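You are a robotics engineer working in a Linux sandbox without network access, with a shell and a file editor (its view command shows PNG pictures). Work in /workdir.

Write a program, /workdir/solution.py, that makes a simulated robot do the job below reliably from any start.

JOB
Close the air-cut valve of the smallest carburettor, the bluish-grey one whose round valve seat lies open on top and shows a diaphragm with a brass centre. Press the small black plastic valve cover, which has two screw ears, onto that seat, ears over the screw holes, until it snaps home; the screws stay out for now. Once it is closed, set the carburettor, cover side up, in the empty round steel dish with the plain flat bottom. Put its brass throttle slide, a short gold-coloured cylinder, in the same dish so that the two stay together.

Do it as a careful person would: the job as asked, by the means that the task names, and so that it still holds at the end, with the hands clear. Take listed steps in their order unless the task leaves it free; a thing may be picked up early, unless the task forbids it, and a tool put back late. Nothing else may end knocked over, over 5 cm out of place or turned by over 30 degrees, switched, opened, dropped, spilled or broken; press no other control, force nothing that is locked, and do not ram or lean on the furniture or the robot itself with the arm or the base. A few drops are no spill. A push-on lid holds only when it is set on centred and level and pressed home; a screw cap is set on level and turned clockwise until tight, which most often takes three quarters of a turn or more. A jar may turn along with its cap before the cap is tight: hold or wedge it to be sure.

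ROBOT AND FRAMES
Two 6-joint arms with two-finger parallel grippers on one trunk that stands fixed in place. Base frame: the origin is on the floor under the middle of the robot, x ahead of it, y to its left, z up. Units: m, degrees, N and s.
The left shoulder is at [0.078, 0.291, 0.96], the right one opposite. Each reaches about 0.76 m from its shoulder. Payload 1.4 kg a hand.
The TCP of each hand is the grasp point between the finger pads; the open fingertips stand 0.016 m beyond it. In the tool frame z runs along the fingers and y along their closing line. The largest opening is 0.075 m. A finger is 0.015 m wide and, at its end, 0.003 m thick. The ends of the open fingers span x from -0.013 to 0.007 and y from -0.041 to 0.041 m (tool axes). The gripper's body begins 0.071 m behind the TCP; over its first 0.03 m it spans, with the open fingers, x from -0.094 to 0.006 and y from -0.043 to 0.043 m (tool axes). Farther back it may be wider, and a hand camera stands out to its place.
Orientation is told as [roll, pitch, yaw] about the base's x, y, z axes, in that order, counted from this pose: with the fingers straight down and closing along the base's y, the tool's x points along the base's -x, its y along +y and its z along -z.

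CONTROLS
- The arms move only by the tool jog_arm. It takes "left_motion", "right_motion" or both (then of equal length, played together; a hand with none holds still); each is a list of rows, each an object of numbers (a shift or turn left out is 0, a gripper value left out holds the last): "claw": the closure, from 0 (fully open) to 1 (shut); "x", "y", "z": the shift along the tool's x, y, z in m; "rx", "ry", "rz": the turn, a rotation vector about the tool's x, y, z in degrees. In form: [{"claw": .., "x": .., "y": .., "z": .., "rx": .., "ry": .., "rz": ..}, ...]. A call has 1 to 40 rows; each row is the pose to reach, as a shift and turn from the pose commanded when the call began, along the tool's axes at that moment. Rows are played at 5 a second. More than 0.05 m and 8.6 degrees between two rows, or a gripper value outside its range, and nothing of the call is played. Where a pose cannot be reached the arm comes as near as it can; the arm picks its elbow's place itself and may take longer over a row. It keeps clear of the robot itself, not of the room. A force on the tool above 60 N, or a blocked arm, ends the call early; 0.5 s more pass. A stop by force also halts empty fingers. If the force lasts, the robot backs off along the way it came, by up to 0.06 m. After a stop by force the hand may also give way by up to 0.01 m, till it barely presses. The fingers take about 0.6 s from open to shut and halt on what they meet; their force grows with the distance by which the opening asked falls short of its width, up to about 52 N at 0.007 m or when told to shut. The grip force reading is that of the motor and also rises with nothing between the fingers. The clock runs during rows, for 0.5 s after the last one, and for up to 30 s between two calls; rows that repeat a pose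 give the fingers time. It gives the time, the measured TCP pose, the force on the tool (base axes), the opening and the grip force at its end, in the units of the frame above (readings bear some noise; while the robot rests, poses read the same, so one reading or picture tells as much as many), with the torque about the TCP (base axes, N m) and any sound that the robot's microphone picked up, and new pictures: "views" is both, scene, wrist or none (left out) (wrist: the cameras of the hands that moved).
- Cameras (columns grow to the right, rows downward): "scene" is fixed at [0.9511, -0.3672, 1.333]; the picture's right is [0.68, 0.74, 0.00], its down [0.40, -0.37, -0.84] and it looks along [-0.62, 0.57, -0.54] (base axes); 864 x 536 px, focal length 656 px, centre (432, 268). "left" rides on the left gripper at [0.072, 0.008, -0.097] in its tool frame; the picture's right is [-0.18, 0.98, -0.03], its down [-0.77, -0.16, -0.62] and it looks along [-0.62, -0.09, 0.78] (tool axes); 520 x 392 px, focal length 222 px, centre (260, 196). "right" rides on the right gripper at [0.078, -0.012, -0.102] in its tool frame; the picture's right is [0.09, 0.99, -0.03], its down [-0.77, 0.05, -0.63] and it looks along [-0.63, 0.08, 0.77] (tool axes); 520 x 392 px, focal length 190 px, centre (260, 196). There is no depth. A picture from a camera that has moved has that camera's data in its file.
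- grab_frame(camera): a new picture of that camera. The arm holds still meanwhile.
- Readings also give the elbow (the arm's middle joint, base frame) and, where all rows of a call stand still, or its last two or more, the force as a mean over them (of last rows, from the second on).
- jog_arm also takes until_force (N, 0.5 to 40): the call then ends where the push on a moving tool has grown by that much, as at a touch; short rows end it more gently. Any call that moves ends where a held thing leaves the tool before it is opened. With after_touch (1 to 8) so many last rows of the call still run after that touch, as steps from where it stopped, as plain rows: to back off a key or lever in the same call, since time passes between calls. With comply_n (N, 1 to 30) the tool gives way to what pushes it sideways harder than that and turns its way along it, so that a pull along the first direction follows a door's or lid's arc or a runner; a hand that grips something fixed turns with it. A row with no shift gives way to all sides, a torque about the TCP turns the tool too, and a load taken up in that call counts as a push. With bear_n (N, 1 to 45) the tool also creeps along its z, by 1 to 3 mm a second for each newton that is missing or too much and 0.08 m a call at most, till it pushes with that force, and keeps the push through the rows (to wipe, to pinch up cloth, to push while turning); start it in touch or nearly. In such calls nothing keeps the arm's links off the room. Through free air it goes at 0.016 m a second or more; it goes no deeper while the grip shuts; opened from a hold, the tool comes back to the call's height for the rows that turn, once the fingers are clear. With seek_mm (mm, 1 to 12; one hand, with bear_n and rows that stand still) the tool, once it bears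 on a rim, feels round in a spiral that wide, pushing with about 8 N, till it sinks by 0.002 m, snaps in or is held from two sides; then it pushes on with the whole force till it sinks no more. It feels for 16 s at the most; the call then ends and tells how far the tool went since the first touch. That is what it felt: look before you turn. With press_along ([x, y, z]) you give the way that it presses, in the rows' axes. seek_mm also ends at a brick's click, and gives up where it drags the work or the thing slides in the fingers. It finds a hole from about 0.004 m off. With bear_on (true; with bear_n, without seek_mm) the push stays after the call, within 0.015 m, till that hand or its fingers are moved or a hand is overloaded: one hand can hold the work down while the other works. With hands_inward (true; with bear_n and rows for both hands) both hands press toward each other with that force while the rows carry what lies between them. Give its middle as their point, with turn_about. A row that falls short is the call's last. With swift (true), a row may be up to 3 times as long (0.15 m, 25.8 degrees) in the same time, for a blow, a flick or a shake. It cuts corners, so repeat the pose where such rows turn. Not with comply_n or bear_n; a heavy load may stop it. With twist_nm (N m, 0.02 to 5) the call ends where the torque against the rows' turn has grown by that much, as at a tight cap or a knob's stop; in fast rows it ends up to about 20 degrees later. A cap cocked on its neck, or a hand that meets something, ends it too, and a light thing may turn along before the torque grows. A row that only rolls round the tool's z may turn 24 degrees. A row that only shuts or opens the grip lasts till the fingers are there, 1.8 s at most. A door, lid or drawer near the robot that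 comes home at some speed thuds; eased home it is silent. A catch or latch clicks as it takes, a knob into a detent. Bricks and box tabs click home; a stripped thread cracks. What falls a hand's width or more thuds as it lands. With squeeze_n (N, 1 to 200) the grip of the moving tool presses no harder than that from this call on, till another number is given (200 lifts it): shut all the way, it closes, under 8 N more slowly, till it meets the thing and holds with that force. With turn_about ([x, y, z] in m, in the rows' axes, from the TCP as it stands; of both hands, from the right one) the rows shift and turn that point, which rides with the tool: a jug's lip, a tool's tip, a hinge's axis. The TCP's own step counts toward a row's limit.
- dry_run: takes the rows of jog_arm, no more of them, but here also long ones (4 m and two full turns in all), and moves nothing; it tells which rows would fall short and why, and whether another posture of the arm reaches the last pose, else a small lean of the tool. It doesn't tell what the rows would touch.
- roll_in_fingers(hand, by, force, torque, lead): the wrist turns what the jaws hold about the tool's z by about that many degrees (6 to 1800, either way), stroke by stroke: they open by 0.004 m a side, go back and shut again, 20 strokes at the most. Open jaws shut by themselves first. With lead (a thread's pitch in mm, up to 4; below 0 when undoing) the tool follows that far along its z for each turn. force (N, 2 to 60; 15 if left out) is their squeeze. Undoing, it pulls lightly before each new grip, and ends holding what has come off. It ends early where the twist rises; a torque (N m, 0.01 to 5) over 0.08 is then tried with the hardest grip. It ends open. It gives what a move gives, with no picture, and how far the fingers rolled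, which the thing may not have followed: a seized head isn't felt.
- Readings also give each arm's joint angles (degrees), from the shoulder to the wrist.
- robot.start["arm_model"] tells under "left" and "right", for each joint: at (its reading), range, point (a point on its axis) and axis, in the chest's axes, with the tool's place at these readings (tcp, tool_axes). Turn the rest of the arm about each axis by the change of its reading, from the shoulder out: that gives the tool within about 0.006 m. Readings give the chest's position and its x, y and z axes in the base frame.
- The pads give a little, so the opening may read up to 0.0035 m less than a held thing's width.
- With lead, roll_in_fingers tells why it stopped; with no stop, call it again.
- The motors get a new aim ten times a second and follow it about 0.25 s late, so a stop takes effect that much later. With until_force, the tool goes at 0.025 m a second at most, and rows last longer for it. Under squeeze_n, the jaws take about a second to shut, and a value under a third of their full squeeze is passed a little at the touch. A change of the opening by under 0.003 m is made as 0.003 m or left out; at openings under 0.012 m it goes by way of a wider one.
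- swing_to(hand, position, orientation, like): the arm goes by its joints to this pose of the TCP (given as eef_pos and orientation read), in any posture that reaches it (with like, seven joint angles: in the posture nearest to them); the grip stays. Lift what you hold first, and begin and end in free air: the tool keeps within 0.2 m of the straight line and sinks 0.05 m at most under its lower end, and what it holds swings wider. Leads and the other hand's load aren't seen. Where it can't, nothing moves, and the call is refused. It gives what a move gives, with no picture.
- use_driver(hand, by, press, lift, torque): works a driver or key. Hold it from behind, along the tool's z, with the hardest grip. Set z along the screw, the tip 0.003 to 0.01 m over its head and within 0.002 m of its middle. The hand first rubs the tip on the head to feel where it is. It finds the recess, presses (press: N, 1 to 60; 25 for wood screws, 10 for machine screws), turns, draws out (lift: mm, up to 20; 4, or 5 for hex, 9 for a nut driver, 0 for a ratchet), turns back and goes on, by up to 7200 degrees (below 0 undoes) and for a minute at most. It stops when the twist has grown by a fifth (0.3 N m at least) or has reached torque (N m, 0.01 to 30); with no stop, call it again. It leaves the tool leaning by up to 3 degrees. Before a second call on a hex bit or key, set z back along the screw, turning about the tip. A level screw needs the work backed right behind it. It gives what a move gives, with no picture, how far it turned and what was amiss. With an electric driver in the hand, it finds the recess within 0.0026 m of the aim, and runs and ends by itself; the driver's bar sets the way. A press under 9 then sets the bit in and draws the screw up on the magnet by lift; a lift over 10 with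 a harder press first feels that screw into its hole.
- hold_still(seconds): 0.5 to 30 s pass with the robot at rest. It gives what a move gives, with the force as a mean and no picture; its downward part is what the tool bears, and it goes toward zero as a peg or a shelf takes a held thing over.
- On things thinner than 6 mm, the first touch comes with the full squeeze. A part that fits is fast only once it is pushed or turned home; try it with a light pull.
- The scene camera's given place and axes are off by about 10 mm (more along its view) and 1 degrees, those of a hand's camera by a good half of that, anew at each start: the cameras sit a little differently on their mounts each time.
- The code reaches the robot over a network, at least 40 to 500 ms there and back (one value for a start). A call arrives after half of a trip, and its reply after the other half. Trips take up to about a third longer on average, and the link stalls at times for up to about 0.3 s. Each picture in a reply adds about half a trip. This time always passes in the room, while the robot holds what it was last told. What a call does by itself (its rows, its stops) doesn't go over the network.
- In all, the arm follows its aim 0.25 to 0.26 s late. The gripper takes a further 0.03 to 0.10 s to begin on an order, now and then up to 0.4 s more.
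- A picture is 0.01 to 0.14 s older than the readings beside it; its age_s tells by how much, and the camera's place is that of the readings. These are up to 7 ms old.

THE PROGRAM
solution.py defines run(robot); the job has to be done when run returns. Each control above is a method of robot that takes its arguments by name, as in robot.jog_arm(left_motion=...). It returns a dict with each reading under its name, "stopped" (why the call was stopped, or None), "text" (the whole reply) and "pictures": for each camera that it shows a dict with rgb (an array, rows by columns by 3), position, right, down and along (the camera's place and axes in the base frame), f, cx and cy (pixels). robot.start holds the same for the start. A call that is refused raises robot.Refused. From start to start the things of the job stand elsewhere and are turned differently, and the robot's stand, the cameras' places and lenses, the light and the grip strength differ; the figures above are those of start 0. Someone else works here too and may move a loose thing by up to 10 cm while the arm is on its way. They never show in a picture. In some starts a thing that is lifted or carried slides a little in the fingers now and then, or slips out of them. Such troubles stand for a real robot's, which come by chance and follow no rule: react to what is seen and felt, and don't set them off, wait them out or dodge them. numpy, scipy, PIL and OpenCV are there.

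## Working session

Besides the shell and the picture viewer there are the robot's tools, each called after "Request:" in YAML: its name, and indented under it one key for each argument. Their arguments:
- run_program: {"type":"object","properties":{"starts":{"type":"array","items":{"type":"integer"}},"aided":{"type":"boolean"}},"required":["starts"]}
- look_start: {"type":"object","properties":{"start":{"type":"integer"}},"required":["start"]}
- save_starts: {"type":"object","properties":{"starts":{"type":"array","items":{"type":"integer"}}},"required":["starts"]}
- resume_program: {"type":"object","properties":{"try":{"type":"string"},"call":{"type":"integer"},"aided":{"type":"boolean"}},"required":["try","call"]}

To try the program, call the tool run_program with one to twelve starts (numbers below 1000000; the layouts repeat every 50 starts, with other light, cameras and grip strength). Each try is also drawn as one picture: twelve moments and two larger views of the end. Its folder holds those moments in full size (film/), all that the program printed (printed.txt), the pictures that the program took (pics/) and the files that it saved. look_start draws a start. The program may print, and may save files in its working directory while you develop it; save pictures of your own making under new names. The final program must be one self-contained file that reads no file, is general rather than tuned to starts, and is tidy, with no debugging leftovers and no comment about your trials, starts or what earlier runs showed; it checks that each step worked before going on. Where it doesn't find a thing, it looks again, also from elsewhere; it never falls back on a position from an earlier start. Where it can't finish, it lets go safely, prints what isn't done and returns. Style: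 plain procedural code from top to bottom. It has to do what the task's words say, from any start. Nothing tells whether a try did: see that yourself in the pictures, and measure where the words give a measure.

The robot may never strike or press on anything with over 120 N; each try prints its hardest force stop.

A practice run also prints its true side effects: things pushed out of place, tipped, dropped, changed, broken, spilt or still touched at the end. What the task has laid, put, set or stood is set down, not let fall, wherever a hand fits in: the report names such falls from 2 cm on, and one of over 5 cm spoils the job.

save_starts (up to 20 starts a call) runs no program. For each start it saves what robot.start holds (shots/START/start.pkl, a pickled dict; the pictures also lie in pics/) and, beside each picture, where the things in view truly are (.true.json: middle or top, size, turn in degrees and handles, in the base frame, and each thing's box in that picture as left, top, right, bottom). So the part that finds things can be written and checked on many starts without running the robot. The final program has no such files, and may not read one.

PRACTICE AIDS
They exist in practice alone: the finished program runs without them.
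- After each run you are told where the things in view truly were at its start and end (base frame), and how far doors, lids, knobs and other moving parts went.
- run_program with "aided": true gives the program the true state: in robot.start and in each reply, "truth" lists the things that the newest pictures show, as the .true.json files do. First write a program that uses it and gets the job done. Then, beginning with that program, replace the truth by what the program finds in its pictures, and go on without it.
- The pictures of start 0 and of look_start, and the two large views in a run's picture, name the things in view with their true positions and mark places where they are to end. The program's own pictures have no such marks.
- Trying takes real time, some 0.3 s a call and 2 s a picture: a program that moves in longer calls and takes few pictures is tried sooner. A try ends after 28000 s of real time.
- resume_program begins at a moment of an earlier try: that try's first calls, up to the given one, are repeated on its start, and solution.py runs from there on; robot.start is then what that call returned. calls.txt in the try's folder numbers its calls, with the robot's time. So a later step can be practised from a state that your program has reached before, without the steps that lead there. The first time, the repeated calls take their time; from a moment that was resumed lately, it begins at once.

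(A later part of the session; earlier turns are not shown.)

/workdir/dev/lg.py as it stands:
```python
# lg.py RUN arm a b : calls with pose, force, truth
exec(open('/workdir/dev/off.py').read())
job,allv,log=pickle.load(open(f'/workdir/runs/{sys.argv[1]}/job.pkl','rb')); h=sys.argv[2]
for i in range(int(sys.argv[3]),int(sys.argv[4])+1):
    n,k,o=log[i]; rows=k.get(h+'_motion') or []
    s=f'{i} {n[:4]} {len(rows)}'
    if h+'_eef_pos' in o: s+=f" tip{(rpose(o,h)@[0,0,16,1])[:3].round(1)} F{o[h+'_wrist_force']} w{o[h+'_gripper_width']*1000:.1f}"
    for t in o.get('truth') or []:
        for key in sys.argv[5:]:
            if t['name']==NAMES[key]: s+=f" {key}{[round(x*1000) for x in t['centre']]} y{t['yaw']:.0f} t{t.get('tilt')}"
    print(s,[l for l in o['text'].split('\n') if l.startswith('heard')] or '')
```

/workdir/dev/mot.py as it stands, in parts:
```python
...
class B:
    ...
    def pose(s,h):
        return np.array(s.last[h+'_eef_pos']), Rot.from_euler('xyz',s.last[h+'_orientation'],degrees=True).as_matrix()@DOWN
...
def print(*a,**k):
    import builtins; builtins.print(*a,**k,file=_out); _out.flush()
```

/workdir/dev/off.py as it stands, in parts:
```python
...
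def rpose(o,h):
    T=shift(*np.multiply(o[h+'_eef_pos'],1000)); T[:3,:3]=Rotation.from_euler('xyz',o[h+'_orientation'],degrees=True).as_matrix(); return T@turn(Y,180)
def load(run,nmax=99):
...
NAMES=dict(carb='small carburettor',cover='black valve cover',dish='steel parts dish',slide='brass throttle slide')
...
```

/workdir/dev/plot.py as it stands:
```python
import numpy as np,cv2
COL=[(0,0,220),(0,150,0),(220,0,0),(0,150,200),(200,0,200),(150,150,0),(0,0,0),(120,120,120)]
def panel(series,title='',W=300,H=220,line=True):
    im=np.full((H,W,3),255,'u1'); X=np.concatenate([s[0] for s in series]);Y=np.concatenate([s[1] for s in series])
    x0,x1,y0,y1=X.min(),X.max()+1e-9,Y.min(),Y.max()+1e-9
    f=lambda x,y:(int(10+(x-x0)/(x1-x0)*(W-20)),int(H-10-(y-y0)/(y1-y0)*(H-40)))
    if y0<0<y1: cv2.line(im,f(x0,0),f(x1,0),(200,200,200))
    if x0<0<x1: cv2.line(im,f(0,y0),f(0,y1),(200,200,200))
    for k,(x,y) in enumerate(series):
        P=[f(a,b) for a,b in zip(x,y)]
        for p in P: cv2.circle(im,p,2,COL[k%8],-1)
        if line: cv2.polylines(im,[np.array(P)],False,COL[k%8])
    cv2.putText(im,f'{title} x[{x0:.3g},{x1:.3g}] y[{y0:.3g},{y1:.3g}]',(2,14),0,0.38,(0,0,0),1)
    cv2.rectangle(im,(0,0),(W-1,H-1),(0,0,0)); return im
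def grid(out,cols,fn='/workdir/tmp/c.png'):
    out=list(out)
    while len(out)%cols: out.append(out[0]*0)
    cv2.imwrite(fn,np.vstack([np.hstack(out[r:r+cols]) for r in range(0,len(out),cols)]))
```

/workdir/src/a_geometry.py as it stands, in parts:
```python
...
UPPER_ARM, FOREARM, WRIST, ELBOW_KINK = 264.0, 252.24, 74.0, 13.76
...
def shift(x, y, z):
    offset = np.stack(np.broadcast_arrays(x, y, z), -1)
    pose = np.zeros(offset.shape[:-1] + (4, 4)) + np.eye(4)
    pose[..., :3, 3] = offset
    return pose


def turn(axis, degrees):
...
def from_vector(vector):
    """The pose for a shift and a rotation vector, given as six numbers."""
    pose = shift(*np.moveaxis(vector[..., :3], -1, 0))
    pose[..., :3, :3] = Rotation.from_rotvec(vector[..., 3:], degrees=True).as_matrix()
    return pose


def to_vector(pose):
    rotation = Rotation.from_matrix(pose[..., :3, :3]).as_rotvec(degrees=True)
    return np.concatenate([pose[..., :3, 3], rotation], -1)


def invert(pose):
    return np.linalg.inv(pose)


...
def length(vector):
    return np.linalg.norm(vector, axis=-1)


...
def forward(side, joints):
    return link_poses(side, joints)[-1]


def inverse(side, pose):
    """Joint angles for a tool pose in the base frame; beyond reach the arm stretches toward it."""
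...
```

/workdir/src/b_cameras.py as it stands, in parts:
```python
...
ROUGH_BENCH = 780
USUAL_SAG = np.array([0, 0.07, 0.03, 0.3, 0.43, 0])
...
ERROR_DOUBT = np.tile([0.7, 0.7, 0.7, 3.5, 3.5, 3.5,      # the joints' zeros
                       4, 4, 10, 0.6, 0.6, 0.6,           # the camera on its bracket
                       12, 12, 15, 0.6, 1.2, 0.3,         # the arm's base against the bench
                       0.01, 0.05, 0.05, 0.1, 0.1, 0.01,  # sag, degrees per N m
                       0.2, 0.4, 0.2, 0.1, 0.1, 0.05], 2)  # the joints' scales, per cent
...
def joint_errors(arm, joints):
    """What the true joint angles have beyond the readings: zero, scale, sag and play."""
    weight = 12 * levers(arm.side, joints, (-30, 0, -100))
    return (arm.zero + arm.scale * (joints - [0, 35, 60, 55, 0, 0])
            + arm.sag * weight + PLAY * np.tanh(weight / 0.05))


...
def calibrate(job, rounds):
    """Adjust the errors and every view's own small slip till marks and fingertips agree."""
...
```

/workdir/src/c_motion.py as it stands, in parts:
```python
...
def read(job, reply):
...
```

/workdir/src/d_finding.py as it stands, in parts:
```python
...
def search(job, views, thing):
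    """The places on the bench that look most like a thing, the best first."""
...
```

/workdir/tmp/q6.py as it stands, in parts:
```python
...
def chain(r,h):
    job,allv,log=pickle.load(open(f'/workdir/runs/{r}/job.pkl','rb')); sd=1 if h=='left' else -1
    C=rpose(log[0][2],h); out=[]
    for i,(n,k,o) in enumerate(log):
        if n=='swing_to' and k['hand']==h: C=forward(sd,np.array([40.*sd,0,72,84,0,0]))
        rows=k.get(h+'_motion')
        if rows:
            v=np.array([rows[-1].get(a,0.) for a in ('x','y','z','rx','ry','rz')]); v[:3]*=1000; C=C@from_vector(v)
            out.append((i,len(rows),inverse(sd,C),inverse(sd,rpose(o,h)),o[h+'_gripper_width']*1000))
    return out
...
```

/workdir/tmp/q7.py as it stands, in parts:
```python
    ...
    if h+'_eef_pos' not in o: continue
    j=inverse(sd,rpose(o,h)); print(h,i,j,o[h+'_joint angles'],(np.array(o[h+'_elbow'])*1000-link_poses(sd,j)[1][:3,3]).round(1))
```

```bash
cd /workdir && cat > tmp/s1.py <<'E'
exec(open('/workdir/dev/off.py').read())
job,allv,log=pickle.load(open(f'/workdir/runs/{sys.argv[1]}/job.pkl','rb'))
L=np.array(job.links); print(job.errors.reshape(2,5,6).round(2))
for i,v in enumerate(job.views):
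    if not v.arm: continue
    t=v.pose@invert(v.arm.mount); d=(t-v.given@invert(v.arm.mount))[:3,3]
    if length(d)>1.2 or v.n in map(int,sys.argv[2:]): print(i,v.n,v.arm.name,v.joints.round(),'tool',t[:3,3].round(),'trim',d.round(1),'slip',v.slip.round(2),'links',(L[:,0]==i).sum(),(L[:,1]==i).sum(),sorted(set(L[L[:,0]==i,1].astype(int).tolist())))
E
python tmp/s1.py 032_start87 171 214; python dev/lg.py 032_start87 right 177 184 cover;  python dev/lg.py 032_start87 right 220 233 cover
```

```text
[[[  0.41   1.03   0.54   0.27   1.56  -0.48]
  [ -1.89   3.77   9.6    0.07   0.28   0.07]
  [ -6.25   3.11  10.52   0.13  -1.95   0.08]
  [  0.    -0.02   0.04   0.03   0.19   0.  ]
  [ -0.01   0.16   0.01   0.05  -0.1   -0.02]]

 [[ -0.71  -0.14  -2.64   9.99  -1.68  -0.29]
  [ -0.38  -0.8   -8.15   0.53  -0.4   -0.52]
  [ 10.94  -3.66 -15.12  -0.08  -0.74  -0.08]
  [  0.     0.01  -0.05   0.03   0.18   0.  ]
  [  0.06   0.24  -0.28   0.04  -0.1   -0.01]]]
11 33 right [48. 53. 41. 29. 15. 17.] tool [487. 116. 101.] trim [1.5 2.3 0.9] slip [ 0.48  0.68  2.24 -0.33  0.25  0.07] links 345 1159 [0, 3, 4, 7, 9, 10]
12 35 right [  59.   57.   31.   53.   18. -106.] tool [444. 143. 114.] trim [ 2.3  3.4 -0.2] slip [-2.87 -1.55  0.24  0.25 -0.22 -0.54] links 389 70 [0, 1, 4, 5, 8, 11]
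13 37 right [ 26.  60.  21.  62. -47. -68.] tool [508.   8. 128.] trim [-5.2 -4.6  0.4] slip [ 7.88  1.47 -3.12  0.05 -0.76  0.42] links 267 323 [0, 2, 4, 10, 11]
14 40 right [ 50.   5. 109.  14.   3. -98.] tool [374. -32. 131.] trim [ 0.1 -2.3  0.1] slip [ 1.69 -0.73 -1.49 -0.24  0.04 -0.05] links 420 0 [0, 4, 6, 11, 12, 13]
16 44 right [56. 18. 97.  1. 23. 51.] tool [361.  72. 119.] trim [-0.2 -2.9  0.1] slip [-3.27  0.71 -0.67  0.04  0.22  0.19] links 302 527 [0, 4, 11, 13, 15]
18 49 right [ 46.  45.  52.  22.  -7. -58.] tool [496. 117. 123.] trim [1.5 1.7 0.3] slip [-2.01 -1.14  1.43 -0.32  0.1  -0.14] links 420 21 [0, 2, 10, 11, 13, 16]
19 51 right [ 41.  27.  74.  28. -10. 101.] tool [408.  84. 159.] trim [ 1.8  0.3 -1.1] slip [ 0.42  0.28  1.95  0.14  0.24 -0.36] links 420 1262 [0, 4, 11, 15, 16, 17]
20 53 right [68. 50. 39. 56. 45. 52.] tool [349. 123. 122.] trim [3.2 3.5 0.2] slip [ 1.72  0.3   3.55 -0.6   0.38  0.25] links 420 744 [0, 11, 13, 15, 16, 19]
30 79 right [  6.  42.  54.  54. -30.  76.] tool [ 521. -139.  152.] trim [-1.5 -1.4 -1. ] slip [-1.41  0.15  0.5  -0.13 -0.31 -0.02] links 245 176 [0, 1, 19, 23, 26]
38 99 right [ 38.  50.  48.  28.  18. -92.] tool [598. -15. 121.] trim [-0.5  1.6  0.3] slip [-0.43  1.12  0.63 -0.07 -0.21 -0.11] links 350 0 [4, 9, 11, 19, 26]
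41 108 left [-22.  45.  67.   1. -12.  -9.] tool [614. 102.  90.] trim [-0.1 -0.2  1.2] slip [-0.02  0.87 -0.01 -0.18 -0.03 -0.02] links 247 33 [9, 26, 36, 37, 39]
42 121 left [-54.  50.  64.   9. -33. -31.] tool [ 447. -123.   48.] trim [-0.9 -0.4 -1.7] slip [-0.26 -1.55 -0.82  0.02 -0.28 -0.04] links 0 44 []
46 152 left [-51.  51.  58.  15. -20. -22.] tool [ 455. -121.   50.] trim [-0.9 -0.6 -1.3] slip [-0.78 -0.95 -0.35  0.16 -0.14 -0.02] links 72 0 [42, 45]
48 168 right [ 32.  20.  91.  19.  -7. -99.] tool [482. -73. 120.] trim [1.1 0.  0.6] slip [-1.3  -0.6  -0.66 -0.03  0.16 -0.2 ] links 376 140 [0, 15, 16, 19, 20, 39]
49 171 right [ 18.  46.  61.  11. -23. -25.] tool [601. -85.  82.] trim [-2.6 -0.8  0.6] slip [ 1.23  0.79 -2.17  0.01  0.16  0.16] links 131 133 [0, 19, 20, 26]
53 199 right [ 31.  35.  64.  50.  -3. -95.] tool [488. -90. 109.] trim [ 3.3  2.3 -0.4] slip [-4.33 -0.78  0.52  0.27  0.23 -0.36] links 327 0 [0, 16, 19, 20, 26, 48]
54 201 right [  33.   51.   39.   49.    5. -107.] tool [576. -48. 119.] trim [-1.7 -0.2  0.2] slip [ 1.35  1.62  0.23  0.07 -0.17  0.16] links 372 70 [0, 16, 17, 19, 20, 39]
55 203 right [ 20.  47.  46.  37.  -3. 103.] tool [602. -63. 130.] trim [-2.  -1.1 -0.8] slip [-1.39  0.23  0.19 -0.11 -0.41 -0.12] links 26 0 [30]
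58 214 right [30. 49. 50. 22. 15. 18.] tool [588. -41.  88.] trim [-1.5  0.9  0.9] slip [ 1.    0.58 -1.41 -0.1  -0.    0.11] links 289 0 [0, 26, 41, 49, 54]
177 jog_ 4 tip[649.  -34.  820.4] F[-1.5, -0.4, 0.9] w40.6 cover[649, -51, 787] y-84 t0 
178 jog_ 6 tip[647.9 -28.5 812.9] F[-7.2, -2.7, 1.1] w40.6 cover[649, -51, 787] y-84 t0 
179 jog_ 4 tip[650.  -29.  813.9] F[-5.6, -1.8, 2.3] w40.6 cover[649, -51, 787] y-84 t0 
180 jog_ 4 tip[651.8 -27.8 815.9] F[2.9, 0.8, 0.3] w40.6 cover[649, -51, 787] y-84 t0 
181 jog_ 4 tip[649.5 -29.7 811.9] F[-5.8, -2.4, 2.2] w40.6 cover[649, -51, 787] y-84 t0 
182 jog_ 1 tip[649.4 -28.9 811.9] F[0.6, -0.7, 2.3] w21.8 cover[647, -47, 787] y-92 t1 
183 jog_ 12 tip[647.8 -28.2 839.5] F[0.4, 0.2, -0.6] w0.0 cover[642, -40, 787] y-90 t0 
184 jog_ 1 tip[647.9 -28.3 839.6] F[0.0, -0.5, -0.5] w0.0 cover[642, -40, 787] y-90 t0 
220 jog_ 6 tip[645.3 -20.6 812.3] F[-7.3, -4.0, 1.2] w41.0 cover[642, -40, 787] y-90 t0 
221 jog_ 4 tip[647.9 -19.2 813.7] F[-0.5, 0.8, -0.6] w41.0 cover[642, -40, 787] y-90 t0 
222 jog_ 4 tip[646.6 -19.9 811.7] F[-1.6, -0.9, 3.8] w41.0 cover[642, -40, 787] y-90 t0 
223 jog_ 1 tip[646.5 -19.4 811.4] F[-4.9, -2.4, 2.7] w23.0 cover[642, -43, 787] y-92 t0 
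224 jog_ 7 tip[645.9 -19.2 823.8] F[-0.5, -0.5, -1.8] w23.0 cover[641, -44, 797] y-92 t1 
225 jog_ 5 tip[645.7 -18.3 826.7] F[-1.4, -1.0, -1.7] w23.0 cover[641, -44, 800] y-92 t1 
226 jog_ 40 tip[ 541.2 -231.5  806.1] F[-5.7, 1.3, 0.6] w23.0 cover[532, -233, 799] y-15 t1 
227 grab 0 cover[532, -233, 799] y-15 t1 
228 grab 0 cover[532, -233, 799] y-15 t1 
229 jog_ 4 tip[ 543.2 -229.8  806.7] F[2.4, -0.2, 1.0] w23.0 cover[534, -233, 799] y-15 t1 
230 jog_ 10 tip[ 539.7 -230.1  793.2] F[-2.5, 0.4, 1.7] w23.0 cover[531, -233, 787] y-15 t0 
231 jog_ 4 tip[ 539.8 -229.3  794.2] F[1.2, -0.2, 0.4] w23.0 cover[531, -233, 787] y-15 t0 
232 jog_ 1 tip[ 539.2 -229.6  793.9] F[-0.4, 0.5, 0.2] w39.0 cover[531, -233, 787] y-15 t0 
233 jog_ 9 tip[ 537.1 -238.9  805.9] F[0.4, 1.4, -2.5] w39.0 cover[531, -233, 787] y-15 t0 
```

```bash
cd /workdir && cat > tmp/s2.py <<'E'
exec(open('/workdir/dev/off.py').read())
for r in sorted(sum((glob.glob('/workdir/runs/'+a+'*/job.pkl') for a in sys.argv[1:]),[])):
    job,allv,log=pickle.load(open(r,'rb')); E=job.errors.reshape(2,5,6); s=r.split('/')[3]
    for a,e in zip(job.arms,E):
        d=np.array([length((v.pose@invert(a.mount)-v.given@invert(a.mount))[:3,3]) for v in job.views if v.arm is a])
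        s+=f' |{a.name[0]} rms{np.sqrt((d**2).mean()):.1f} max{d.max():.1f} z{e[0].round(1)} b{e[2,:3].round()}'
    print(s)
E
python tmp/s2.py 023 026 027 032 | sed 's/  */ /g; s/\. / /g'
```

```text
/workdir/tmp/s2.py:6: RuntimeWarning: Mean of empty slice.
  s+=f' |{a.name[0]} rms{np.sqrt((d**2).mean()):.1f} max{d.max():.1f} z{e[0].round(1)} b{e[2,:3].round()}'
numpy/_core/_methods.py:144: RuntimeWarning: invalid value encountered in scalar divide
  ret = ret.dtype.type(ret / rcount)
Traceback (most recent call last):
  File "/workdir/tmp/s2.py", line 6, in <module>
    s+=f' |{a.name[0]} rms{np.sqrt((d**2).mean()):.1f} max{d.max():.1f} z{e[0].round(1)} b{e[2,:3].round()}'
                                                           ~~~~~^^
ValueError: zero-size array to reduction operation maximum which has no identity
```

```bash
cd /workdir && sed -i 's/if v.arm is a\])/if v.arm is a] or [0])/' tmp/s2.py; python tmp/s2.py 023 026 027 032 | sed 's/  */ /g; s/\. / /g'
```

```text
023_start12 |l rms1.4 max6.6 z[-0.1 -0 0 -4.2 0.1 -2.1] b[-3 -4 1.] |r rms0.0 max0.0 z[0 0 0 0 0 0.] b[0 0 0.]
023_start13 |l rms0.5 max0.9 z[-0.2 0.7 -0.1 1.9 -1.9 0.4] b[17 -2 16.] |r rms1.4 max4.4 z[ 0.2 -0.7 1.2 -7.4 -0.3 2.4] b[-13 -5 19.]
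023_start18 |l rms1.9 max8.7 z[ 0.4 0 0.3 -3.3 0.2 -1.2] b[-0 3 5.] |r rms0.7 max1.4 z[ 0.1 0.3 0.1 -3.2 0.1 1.1] b[2 1 6.]
023_start29 |l rms0.6 max1.0 z[0.4 0.5 0 0.1 2.6 1.1] b[3 3 6.] |r rms0.5 max0.9 z[-0.7 1 0.1 -1.6 -1.6 -0.9] b[-5 -3 13.]
023_start3 |l rms0.6 max1.2 z[-0.3 -0.1 -0.4 1.3 -2.6 -2.4] b[ 4 -2 -1.] |r rms0.4 max0.9 z[-0.3 0.3 -0.2 -0.3 -2 -0.6] b[ 1 -3 1.]
023_start30 |l rms0.8 max3.3 z[-0.2 0.4 -0.2 -2.7 -1.1 -0.5] b[-6 1 6.] |r rms0.5 max1.2 z[-0.4 0.1 0.2 -2 -1.5 0.7] b[-1 -1 6.]
023_start5 |l rms0.6 max2.1 z[-0.1 0.9 0 -0.8 -0.1 -0.3] b[-7 0 7.] |r rms0.7 max2.0 z[-0.2 0.7 -0.3 2.7 -0.6 -1.2] b[ 5 -1 1.]
023_start8 |l rms0.5 max1.0 z[-0.2 0.6 -0.1 -0.7 -1.6 -1 ] b[ 2 1 15.] |r rms0.6 max1.1 z[-0.2 0.7 0 -0.8 -1.4 -5.5] b[ 5 4 16.]
026_start26 |l rms0.6 max1.3 z[ 0.3 0.3 -0.4 2.5 -0.2 1.2] b[ 1 -0 7.] |r rms0.5 max0.9 z[-0.5 -0 -0 0.1 -3.4 -3 ] b[-2 -2 8.]
026_start29 |l rms0.6 max1.5 z[ 0.4 0.5 -0.1 0.3 2.5 1.2] b[3 3 5.] |r rms0.5 max1.0 z[-0.7 0.9 0.4 -1.6 -1.6 -0.8] b[-4 -4 13.]
026_start39 |l rms2.4 max5.6 z[ 0.6 0.3 -2.5 7.1 -1 -2.5] b[ 3 2 -14.] |r rms0.5 max1.1 z[-0.1 0.3 -0.2 1.2 -2 -1.1] b[-4 -2 -1.]
026_start6 |l rms0.7 max1.4 z[-0 0.2 0.1 2.8 0.3 -0.3] b[14 -2 15.] |r rms0.8 max1.8 z[ 0.1 0.2 -0.1 -4.9 0.1 -5.5] b[-18 0 16.]
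027_start2 |l rms0.7 max1.2 z[ 0.1 -0.1 -0.3 -0.6 1.3 -1.9] b[1 3 3.] |r rms0.6 max1.1 z[-0.1 0.2 -0.2 -0.1 0.4 -1.1] b[3 0 6.]
027_start22 |l rms0.6 max2.0 z[-0.4 -0 -0.1 0.4 0.1 2 ] b[ 6 0 12.] |r rms0.6 max1.2 z[ 0.1 0.3 0.5 -1.3 1.7 3.2] b[-2 0 22.]
027_start27 |l rms1.2 max5.3 z[ 0.2 -0 0.1 2.4 0.8 3.1] b[10 -4 10.] |r rms1.1 max5.2 z[ 0.4 0.3 -0.1 -3.9 1.8 -0.8] b[-15 1 17.]
027_start28 |l rms0.5 max0.9 z[ 0.4 0.3 -0.3 -2.1 2.1 3.7] b[-8 0 -3.] |r rms0.5 max1.2 z[-0.5 0.4 -0.5 -0.4 -1.6 0.4] b[-2 -3 -2.]
027_start37 |l rms0.6 max1.9 z[ 0.1 1 0.4 0.2 1.5 -0.5] b[-6 2 13.] |r rms2.0 max4.7 z[-1 0.5 -2.4 8.8 -1.6 -0.4] b[ 7 -8 -10.]
027_start9 |l rms0.6 max1.2 z[ 0.2 0.7 0.1 0.7 0.7 -2 ] b[10 1 3.] |r rms1.6 max4.6 z[ 0.2 -0.3 0.5 -5.4 0.9 -2.4] b[-12 -0 5.]
032_start10 |l rms0.5 max0.8 z[ 0 -0 0.3 -1.4 -0.6 -1.4] b[-4 2 7.] |r rms0.6 max1.1 z[-0.5 0.5 0.2 -0.6 -2.9 -1 ] b[ 3 -3 10.]
032_start16 |l rms1.3 max3.9 z[-0 0.4 -0.2 -3 -1.6 4.7] b[-6 -5 15.] |r rms1.7 max7.7 z[-0.2 0.5 0.2 -4.5 -2.3 -3.2] b[-5 1 16.]
032_start19 |l rms0.9 max3.2 z[-0.7 0.4 -0.6 -3.2 -2 0.3] b[-4 -6 16.] |r rms0.8 max2.0 z[ 0.1 0.4 0.1 -1.4 1.8 -1.7] b[ 5 1 14.]
032_start4 |l rms0.6 max1.1 z[ 0.5 0.6 -0.2 -0.5 2.2 -0.8] b[-6 6 11.] |r rms0.6 max1.1 z[-0.3 0.6 -0.5 2.1 -1 -0.4] b[ 3 -1 9.]
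032_start78 |l rms0.5 max1.0 z[ 0.5 0.2 -0.1 -2.2 2.2 3.6] b[-4 2 -3.] |r rms0.6 max1.2 z[-0.4 0.3 -0.3 -0.3 -1.6 0.3] b[ 3 -2 -2.]
032_start87 |l rms0.7 max2.0 z[ 0.4 1 0.5 0.3 1.6 -0.5] b[-6 3 11.] |r rms2.3 max7.0 z[-0.7 -0.1 -2.6 10 -1.7 -0.3] b[ 11 -4 -15.]
```

```bash
cd /workdir && cat > tmp/s3.py <<'E'
exec(open('/workdir/dev/off.py').read())
job,allv,log=pickle.load(open(f'/workdir/runs/{sys.argv[1]}/job.pkl','rb')); a=job.arms[int(sys.argv[2])]; o=job.arms[1-int(sys.argv[2])]
job.links=[tuple(l) for l in job.links.astype(float)]
for v in job.views:
    if v.arm is a: v.doubt=np.repeat([8,2.],3)
calibrate(job,6); print(job.errors.reshape(2,5,6)[int(sys.argv[2])])
for v in [v for v in job.views if v.arm is a][:16]:
    rep=next(log[i][2] for i in range(v.n,0,-1) if a.name+'_eef_pos' in log[i][2])
    T=invert(o.base)@v.pose@invert(a.mount); R=forward(a.side,v.joints)
    print(v.n,v.joints.round(1),rep[a.name+'_joint angles'] if v.n<38 else '','dq',(inverse(a.side,T)-v.joints).round(1),'dp',(T-R)[:3,3].round(),'slip',(v.pose@invert(a.mount)-v.given@invert(a.mount))[:3,3].round(1))
E
python tmp/s3.py 032_start87 1 | sed 's/  */ /g; s/\. / /g'
```

```text
[[-0.49 0.14 -0.04 6.43 -1.26 -0.1 ]
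 [-1.07 -1.06 -9.21 0.42 -0.16 -0.45]
 [ 9.94 -4.38 -2.72 -0.07 -0.18 -0.04]
 [ 0 0 -0 0 0 -0 ]
 [-0.02 -0.01 -0.03 0 0 -0 ]]
33 [48.5 52.5 40.6 29.1 15.4 16.9] [48.7, 52.5, 0.0, 54.4, 29.3, 105.4, 17.0] dq [-2.7 5.6 -6.4 9.6 -3.5 -1.5] dp [ 2 -27 -38.] slip [2.2 1.3 0.7]
35 [ 59.3 56.9 31.3 52.5 17.6 -106.4] [59.4, 57.0, 0.0, 44.9, 52.6, 107.6, -106.4] dq [-2.9 3.6 -2.4 6.8 -3.5 -2.4] dp [ 6 -28 -37.] slip [ 1.6 1.3 -1.7]
37 [ 26 60.1 21.3 62.2 -46.8 -68.4] [25.9, 60.1, 0.0, 35.2, 62.1, 43.2, -68.4] dq [-2.3 3.8 -2.7 8.9 -1.6 -0.5] dp [-15 -27 -26.] slip [-9.5 -6 1.5]
40 [ 49.6 5.3 108.8 14 3.4 -98.3] dq [-4.4 4.1 -1.5 6.2 -4.6 -3 ] dp [ 3 -24 -36.] slip [ 2.5 1 -1.9]
42 [ 39.4 49.5 28.8 70.8 -14.5 109.4] dq [-2.8 5.3 -5.5 10.1 -2.2 -1.7] dp [ -4 -28 -26.] slip [-3.7 -3.7 -0.1]
44 [56.4 18 97 1.3 22.7 50.7] dq [-4.1 3.5 -1.4 6.3 -5 -2.2] dp [ 7 -27 -38.] slip [ 3.7 0 -1.5]
46 [ 22 15.8 97.5 6.8 -23.9 6.4] dq [-2.5 6.4 -5.7 9.4 -2.7 -1.8] dp [ -1 -16 -31.] slip [4.8 2 1 ]
49 [ 46.4 45.3 51.8 21.9 -7.4 -58.4] dq [-2.7 5.2 -5 9.2 -3.5 -1.4] dp [ 3 -24 -42.] slip [1.9 1.9 0.2]
51 [ 41.4 27.1 74.5 28 -9.5 100.9] dq [-3.3 5.4 -4.4 8.9 -3.4 -2.6] dp [ 4 -24 -36.] slip [ 3.1 0.1 -1.7]
53 [67.7 50.2 39.2 56.4 44.9 52.4] dq [-3.4 2 0.1 4 -3.5 -3.8] dp [ 11 -31 -25.] slip [ 3.9 1 -1 ]
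75 [ -3 36.4 56.6 44 -13 91.8] dq [-1.2 7.5 -8.1 10.1 -0.9 -0.8] dp [ -8 -8 -34.] slip [0 0 0.]
77 [-33.6 34.5 58.6 61.2 -16.3 88.6] dq [ 0.3 6.8 -7.6 9.3 0.2 0.8] dp [ -5 6 -20.] slip [0 0 0.]
79 [ 6.2 41.8 53.7 54.4 -29.7 75.9] dq [-1.8 7 -7.5 10.7 -1.1 -1.3] dp [ -8 -14 -24.] slip [-2.5 -2 -0.7]
81 [ 13.3 31.4 61.1 66 15.7 -105.3] dq [-2 6.4 -6 8.4 -1.6 -1.5] dp [ -9 -13 -25.] slip [0 0 0.]
83 [ 4.9 55.5 37.9 37.2 28.9 -100.5] dq [ -1.4 9.5 -13 12.5 -1.8 -1 ] dp [ -4 -11 -43.] slip [0 0 0.]
99 [ 37.6 50.3 47.8 27.6 17.7 -91.6] dq [-2.3 5.4 -5.2 8.5 -3.2 -1.2] dp [ -0 -20 -44.] slip [-0.2 1.9 -0 ]
```

```bash
cd /workdir && cat > tmp/s4.py <<'E'
exec(open('/workdir/dev/off.py').read())
K=5
ED=ERROR_DOUBT.reshape(2,30); EX=np.tile([6,6,6,1,1,1],K); ERROR_DOUBT=np.hstack([ED,np.tile(EX,(2,1))]).ravel()
def true_pose(arm,joints):
    q=np.moveaxis(joints+joint_errors(arm,joints),-1,0); e=from_vector(arm.extra)
    return (arm.base@shift(60,300*arm.side,960)@turn(Z,q[0])@shift(20,0,0)@turn(Y,q[1])@shift(0,0,UPPER_ARM)@e[0]@turn(Y,q[2])@shift(0,0,FOREARM)@e[1]
       @turn(Y,q[3]+ELBOW_KINK)@shift(0,0,WRIST)@e[2]@turn(X,q[4])@e[3]@turn(Z,q[5])@shift(44,0,166.3)@e[4])
def adopt(job, errors):
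    job.errors = errors
    for arm, (zero, mount, base, sag, scale,*extra) in zip(job.arms, errors.reshape(2, 5+K, 6)):
        arm.extra=np.array(extra)
        arm.zero, arm.sag, arm.scale = zero, sag + USUAL_SAG, scale / 100
        arm.mount = arm.given_mount @ from_vector(mount)
        arm.base = shift(450, 0, 100) @ from_vector(base) @ shift(-450, 0, -100 - ROUGH_BENCH)
        views = [view for view in job.views if view.arm is arm]
        joints = np.reshape([view.joints for view in views], (-1, 6))
        for view, pose in zip(views, true_pose(arm, joints) @ arm.mount): view.given = pose
    poses = np.array([view.given for view in job.views]) @ from_vector(np.array([view.slip for view in job.views]))
    for view, pose in zip(job.views, poses): view.pose = pose
    return poses
for r in sys.argv[1:]:
    job,allv,log=pickle.load(open(f'/workdir/runs/{r}/job.pkl','rb'))
    job.links=[tuple(l) for l in job.links.astype(float)[::2]]
    job.errors=np.hstack([job.errors.reshape(2,30),np.zeros((2,6*K))]).ravel(); job.views[0].doubt=np.repeat([14,.8],3)
    calibrate(job,6)
    for a,e in zip(job.arms,job.errors.reshape(2,-1,6)):
        d=np.array([length((v.pose@invert(a.mount)-v.given@invert(a.mount))[:3,3]) for v in job.views if v.arm is a] or [0])
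        print(r,a.name,f'rms{np.sqrt((d**2).mean()):.1f} max{d.max():.1f}','z',e[0].round(1),'b',e[2].round(1),'\n    ',*e[5:].round(1))
E
python tmp/s4.py 032_start87 026_start39 023_start13 032_start16 | sed 's/  */ /g; s/\. / /g'
```

```text
032_start87 left rms0.5 max1.7 z [ 0.3 0.4 0.2 0.8 1.4 -0.7] b [12.1 -9.3 -1 0.1 -1.9 0.1] 
 [ 2.7 -0.1 -16.6 0 0.5 -0 ] [ 3.2 -0.2 -15.6 0.1 0.1 0.1] [ 0.3 -0.2 -5 0.1 0.1 -0 ] [ 0.3 -0.2 -2.9 0.1 0 -0.1] [-7.2 0 -2.9 -0.2 0.1 -0.1]
032_start87 right rms1.7 max4.7 z [-0.2 -0.4 -0.4 7.7 -1.5 0.4] b [ 23.9 25.4 -36.2 -0.3 -0.5 -0.1] 
 [ 0.1 -3.7 -15.2 0.1 -0.8 0.2] [-11.8 -3.7 -18.5 0.3 0.6 -0.5] [ 0 -3.9 -6.9 -0.1 0.6 0.1] [ 0.1 0.4 -2.4 -0.1 -0.7 0 ] [-9.3 0.4 -2.4 0.4 0.2 0 ]
026_start39 left rms1.9 max4.3 z [ 0.4 -0.1 -0.2 5 -1.1 -2.4] b [ 18.1 -11.1 -27.2 0 -1 0.1] 
 [ 1.7 0.8 -15.4 -0.3 -0.5 -0.3] [ -7.3 0.8 -14.8 -0 0.4 0.2] [-0.1 0.9 -7.5 -0.1 0.4 0.4] [-0 -0.4 -2.7 -0.1 -0 -0.2] [-7.6 -0.9 -2.7 0.2 0.1 -0.2]
026_start39 right rms0.3 max0.9 z [-0.1 -0 0 1.1 -1.6 -0.9] b [ 8.9 17.9 -12.4 -0.1 -0.6 -0.1] 
 [ -0.4 -0.2 -14.9 0 0 0.1] [ -0.6 -0.2 -12.6 0 0.1 0 ] [-0.2 -0.2 -3.1 -0.1 0.1 -0.1] [-0.1 0.7 -2.6 -0.1 -0 -0.1] [-7.3 0.1 -2.6 -0.4 -0.2 -0.1]
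023_start13 left rms0.4 max0.7 z [-0.1 0.2 0.1 1.8 -1.7 0 ] b [10.2 -9 3.4 -0.1 -1.2 -0 ] 
 [ 0.9 0.1 -15.5 -0.1 0.2 -0 ] [ 0.5 0.1 -15.2 -0 0.1 -0 ] [ 0.1 0.1 -4.5 -0.1 0.1 -0 ] [ 0.1 -0.2 -2.5 -0.1 -0 0 ] [-8 0.1 -2.5 -0.1 -0.1 -0 ]
023_start13 right rms1.0 max2.3 z [ 0.5 -0.3 0 -5.5 -0 2.2] b [-20.3 19.5 7.8 -0 -0.3 -0.1] 
 [-5.1 0.2 -9.5 0.1 0 0.2] [ 3.7 0.2 -10.4 0 -0.4 -0.1] [ 0.1 0.2 1.5 -0 -0.4 -0.1] [ 0.1 0.8 -1.4 -0 -0.1 0.2] [-8.2 0.4 -1.4 -0.1 0.4 0.2]
032_start16 left rms0.8 max2.6 z [ 0.1 0.1 0 -2.4 -1.5 3.5] b [ 17.6 -28.2 -2.6 -0.2 -1 0.1] 
 [ 0.6 0.1 -23.8 -0.1 0.1 -0 ] [ 2.1 0.1 -24.2 -0 -0.2 -0 ] [-0 0.1 -5.8 -0.1 -0.2 0.1] [-0 0.2 -4.4 -0.1 -0.2 0.3] [-11.1 0.2 -4.4 -0 0.2 0.3]
032_start16 right rms1.3 max5.4 z [-0.4 0.2 0.1 -3.4 -2 -3.1] b [21.1 27 2.3 0.2 -0.9 -0.1] 
 [ 1.8 1.4 -23.7 -0.1 0.1 0.3] [ 3.5 1.5 -23.1 -0.2 -0.3 -0.2] [ 0.3 1.6 -4.2 -0.2 -0.3 0.1] [ 0.3 -0.4 -3.8 -0.2 0 -0.3] [-12.3 0.2 -3.8 0.5 -0 -0.3]
```

```bash
cd /workdir && cat > tmp/s5.py <<'E'
exec(open('/workdir/dev/off.py').read())
import re
def frame(r,log):
    T={t['name']:t for n,k,o in log[:100][::-1] for t in o.get('truth') or []}; A=[];B=[]
    for l in open(f'/workdir/runs/{r}/out.txt'):
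        if 'PICK' in l: break
        m=re.search(r'inspect (dish|slide) (\S+) \((\S+) (\S+)',l)
        if m and float(m[2])>.55: A.append(np.array([float(m[3]),float(m[4])])+.5*np.sign([float(m[3]),float(m[4])])); B.append(np.array(T[NAMES[m[1]]]['centre'][:2])*1000)
    return shift(*(np.array(B)-A).mean(0),T[NAMES['slide']]['centre'][2]*1000-8.5)
out=[]
for r in sys.argv[1:]:
    job,allv,log=pickle.load(open(f'/workdir/runs/{r}/job.pkl','rb')); F=frame(r,log)
    for a,e in zip(job.arms,job.errors.reshape(2,5,6)):
        print(r,a.name,'zero',e[0].round(1),'base shift',((F@a.base@[60,300*a.side,960,1])[:3]-[60,300*a.side,960]).round(),'rot',e[2,3:].round(1))
        j=inverse(a.side,rpose(log[0][2],a.name)); print('     at start dp',(F@true_pose(a,j)-forward(a.side,j))[:3,3].round(),end=' ')
        print('views |dp|',np.array([length((F@v.pose@invert(a.mount)-forward(a.side,v.joints))[:3,3]) for v in job.views if v.arm is a][:14]).round())
E
python tmp/s5.py 026_start6 032_start87 026_start39 023_start13 032_start16 027_start27 023_start3 | sed 's/  */ /g; s/\. / /g'
```

```text
026_start6 left zero [-0 0.2 0.1 2.8 0.3 -0.3] base shift [13 1 -2.] rot [-0 -1.1 -0 ]
 at start dp [-0 2 2.] views |dp| [ 3 9 5 7 12 3 8 4 7 8 9 9 4 14.]
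026_start6 right zero [ 0.1 0.2 -0.1 -4.9 0.1 -5.5] base shift [-19 4 6.] rot [-0.2 -0.2 -0 ]
 at start dp [ 1 -7 3.] views |dp| [15 23 13 26 17 21 26 19 15 22 10 20 12 7.]
032_start87 left zero [ 0.4 1 0.5 0.3 1.6 -0.5] base shift [4 1 0.] rot [ 0.1 -1.9 0.1]
 at start dp [-0 -0 0.] views |dp| [2 2 3 3 3 6 3 4 4 4 4 2 5 6.]
032_start87 right zero [-0.7 -0.1 -2.6 10 -1.7 -0.3] base shift [ 23 -4 -17.] rot [-0.1 -0.7 -0.1]
 at start dp [-3 -4 4.] views |dp| [35 37 28 34 29 39 23 36 32 37 16 10 14 16.]
026_start39 left zero [ 0.6 0.3 -2.5 7.1 -1 -2.5] base shift [ 13 -3 -14.] rot [ 0 -1 0.1]
 at start dp [ 1 13 -1.] views |dp| [15 16 16 20 21 18 19 14 15 14 14 24 20 7.]
026_start39 right zero [-0.1 0.3 -0.2 1.2 -2 -1.1] base shift [ 7 -6 2.] rot [-0.2 -0.6 -0 ]
 at start dp [ 1 -4 3.] views |dp| [ 7 7 10 6 8 9 6 9 7 8 6 4 3 7.]
023_start13 left zero [-0.2 0.7 -0.1 1.9 -1.9 0.4] base shift [ 9 -4 0.] rot [-0.1 -1.2 -0.1]
 at start dp [1 2 3.] views |dp| [ 9 11 8 9 9 9 7 12 2 7 7 6 4 4.]
023_start13 right zero [ 0.2 -0.7 1.2 -7.4 -0.3 2.4] base shift [-21 -8 10.] rot [-0.1 -0.3 0 ]
 at start dp [ 4 -13 4.] views |dp| [15 17 14 25 2 19 16 13 9 8 30 11 21 19.]
032_start16 left zero [-0 0.4 -0.2 -3 -1.6 4.7] base shift [-14 -6 -1.] rot [-0.3 -1.2 0 ]
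 at start dp [-1 -7 -1.] views |dp| [ 4 17 7 11 10 13 5 14 8 9 10 8 9 13.]
032_start16 right zero [-0.2 0.5 0.2 -4.5 -2.3 -3.2] base shift [-13 -1 2.] rot [ 0.2 -0.9 -0.1]
 at start dp [1 9 0.] views |dp| [13 12 18 11 15 15 20 14 12 16 8 15 14 9.]
027_start27 left zero [ 0.2 -0 0.1 2.4 0.8 3.1] base shift [11 -3 -4.] rot [-0.2 -0.7 0 ]
 at start dp [ 2 6 -1.] views |dp| [ 8 8 12 3 9 10 3 5 6 10 8 10 13 3.]
027_start27 right zero [ 0.4 0.3 -0.1 -3.9 1.8 -0.8] base shift [-14 2 4.] rot [ 0.1 -0.6 0 ]
 at start dp [1 7 0.] views |dp| [11 14 8 16 17 18 6 3 9 3 10 14 9 4.]
023_start3 left zero [-0.3 -0.1 -0.4 1.3 -2.6 -2.4] base shift [ 9 -38 -1.] rot [-0.2 -0.6 -0.1]
 at start dp [ 7 -33 1.] views |dp| [35 32 36 36 34 34 34 37 35 38 37 35 34 35.]
023_start3 right zero [-0.3 0.3 -0.2 -0.3 -2 -0.6] base shift [ 6 -40 1.] rot [-0.2 -0.7 -0 ]
 at start dp [ 9 -37 1.] views |dp| [40 40 36 38 38 37 37 38 37 40 36 38 38 38.]
```

```bash
cd /workdir && cat > tmp/s6.py <<'E'
exec(open('/workdir/tmp/s5.py').read().split('out=[]')[0])
D={}
for arg in sys.argv[1:]:
    r,k=arg.split(':'); job,allv,log=pickle.load(open(f'/workdir/runs/{r}/job.pkl','rb')); a=job.arms[int(k)]; F=frame(r,log)
    L=job.links; job.links=[tuple(l) for l in job.links.astype(float)]
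    for v in job.views:
        if v.arm is a: v.doubt=np.repeat([8,2.],3)
    calibrate(job,6); print(arg,job.errors.reshape(2,5,6)[int(k),:3].round(1).tolist()); D[arg]=[]
    for i,v in enumerate(job.views):
        n=(L[:,:2]==i).sum()
        if v.arm is not a or n<250: continue
        T=F@v.pose@invert(a.mount); R=forward(a.side,v.joints); D[arg].append((a.side,v.joints,T,v.n))
        if v.n<(400 if len(D)==1 else 0): print(v.n,v.joints.round(),'dq',(inverse(a.side,T)-v.joints).round(1),'dp',(T-R)[:3,3].round(),'dr',to_vector(turn(Z,-v.joints[0])@T@invert(R)@turn(Z,v.joints[0]))[3:].round(1),'slip',(turn(Z,-v.joints[0])[:3,:3]@(v.pose@invert(a.mount)-v.given@invert(a.mount))[:3,3]).round(1))
pickle.dump(D,open('tmp/loose.pkl','wb'))
E
python tmp/s6.py 032_start87:1 026_start39:0 023_start13:1 032_start16:1 027_start9:1 | sed 's/  */ /g; s/\. / /g'
```

```text
032_start87:1 [[-0.5, 0.1, -0.0, 6.4, -1.3, -0.1], [-1.1, -1.1, -9.2, 0.4, -0.2, -0.4], [9.9, -4.4, -2.7, -0.1, -0.2, -0.0]]
33 [48 53 41 29 15 17.] dq [-2.7 5.9 -9.5 10.9 -2.5 -2.3] dp [ 9 -25 -23.] dr [0.6 7.8 0.6] slip [ 2.4 -0.8 0.7]
35 [ 59 57 31 53 18 -106.] dq [-3 4.2 -5.7 8.1 -2.1 -3.1] dp [ 13 -26 -23.] dr [1 7.5 0.5] slip [ 1.9 -0.7 -1.7]
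37 [ 26 60 21 62 -47 -68.] dq [ -2.2 6.4 -11.4 13.3 -1 -0.7] dp [ -8 -24 -11.] dr [ 0.9 7.7 -1.4] slip [-11.2 -1.2 1.5]
40 [ 50 5 109 14 3 -98.] dq [-4.5 3.6 -2.6 6.2 -3.6 -3.7] dp [ 10 -22 -25.] dr [1.1 7.3 0.6] slip [ 2.4 -1.3 -1.9]
42 [ 39 49 29 71 -15 109.] dq [ -2.6 6.6 -10.8 12.6 -1.1 -1.8] dp [ 1 -26 -14.] dr [ 0.9 7.8 -0.7] slip [-5.2 -0.6 -0.1]
44 [56 18 97 1 23 51.] dq [-4.2 3 -2.4 6 -4 -3.4] dp [ 14 -25 -27.] dr [0.7 7.8 0.9] slip [ 2.1 -3.1 -1.5]
46 [ 22 16 98 7 -24 6.] dq [-2.4 5.7 -7.2 9.9 -2.2 -2.1] dp [ 5 -13 -18.] dr [0.5 7.4 0.6] slip [5.2 0.1 1 ]
49 [ 46 45 52 22 -7 -58.] dq [-2.7 5.1 -7.6 10.4 -2.6 -2.2] dp [ 9 -22 -27.] dr [0.6 7.6 0.7] slip [ 2.7 -0 0.2]
51 [ 41 27 74 28 -10 101.] dq [-3.3 5 -6.2 9.6 -2.5 -3.2] dp [ 10 -22 -24.] dr [0.6 7.8 0.7] slip [ 2.4 -2 -1.7]
53 [68 50 39 56 45 52.] dq [-3.4 2 -1.4 4 -1.9 -4.6] dp [ 18 -29 -15.] dr [1 7.8 0.3] slip [ 2.4 -3.2 -1 ]
79 [ 6 42 54 54 -30 76.] dq [ -1.6 6.6 -10.2 11.7 -1.1 -1.1] dp [ -2 -12 -8.] dr [ 1 7.6 -0.4] slip [-2.7 -1.8 -0.7]
99 [ 38 50 48 28 18 -92.] dq [-2.3 5.3 -8.1 9.6 -2.4 -1.8] dp [ 7 -18 -26.] dr [1 7.4 0.6] slip [ 1 1.6 -0 ]
101 [ 39 47 52 21 -3 108.] dq [-2.7 5.8 -8.8 11.2 -2.7 -2.3] dp [ 10 -21 -30.] dr [0.6 8 0.7] slip [ 0.7 -1.3 -1.3]
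168 [ 32 20 91 19 -7 -99.] dq [-2.9 4.8 -5.7 8.5 -2.4 -2.5] dp [ 5 -17 -22.] dr [0.8 7.2 0.5] slip [ 4.1 -0.2 0.5]
171 [ 18 46 61 11 -23 -25.] dq [-1.8 5.6 -9.4 11.9 -1.7 -1.1] dp [ -1 -15 -21.] dr [0.6 7.6 0.2] slip [-0.6 -0.1 2.1]
199 [ 31 35 64 50 -3 -95.] dq [-2.4 5.7 -8.2 9.8 -1.4 -2.3] dp [ 2 -18 -13.] dr [1 7.1 0.2] slip [4.2 0.4 0.2]
201 [ 33 51 39 49 5 -107.] dq [-2.2 5.1 -8 10.1 -1.8 -1.4] dp [ -3 -22 -21.] dr [ 1.3 7.4 -0.2] slip [-4.3 1.3 0.2]
214 [30 49 50 22 15 18.] dq [ -2.1 6 -10 11.4 -2.1 -1.4] dp [ 1 -19 -22.] dr [0.8 7.8 0.3] slip [0.1 0.6 1.9]
238 [ 26 47 43 52 3 -26.] dq [ -2 6.2 -10 11.2 -1.4 -1.1] dp [ -6 -19 -12.] dr [ 1.1 7.5 -0.4] slip [-3.1 1 0.8]
026_start39:0 [[0.5, 0.2, -0.2, 4.5, -1.1, -2.4], [3.6, -4.3, -3.9, 0.4, 0.0, -0.2], [1.3, 2.3, -4.4, 0.1, -0.4, 0.1]]
023_start13:1 [[0.0, -0.3, -0.2, -5.5, -0.4, 2.0], [0.6, -1.3, -8.2, 0.4, 0.0, 0.7], [-13.2, -3.0, 13.7, -0.1, -0.5, -0.0]]
032_start16:1 [[-0.2, -0.1, -0.3, -3.9, -2.2, -3.6], [-2.6, 6.2, -13.1, -0.2, -0.7, 0.5], [-5.2, -0.6, 11.2, -0.0, -0.5, -0.0]]
027_start9:1 [[0.3, -0.1, -0.1, -4.5, 1.1, -2.6], [-5.8, -2.5, -7.6, -0.1, -0.1, 0.0], [-11.5, -0.3, -0.5, -0.0, -0.6, 0.0]]
```

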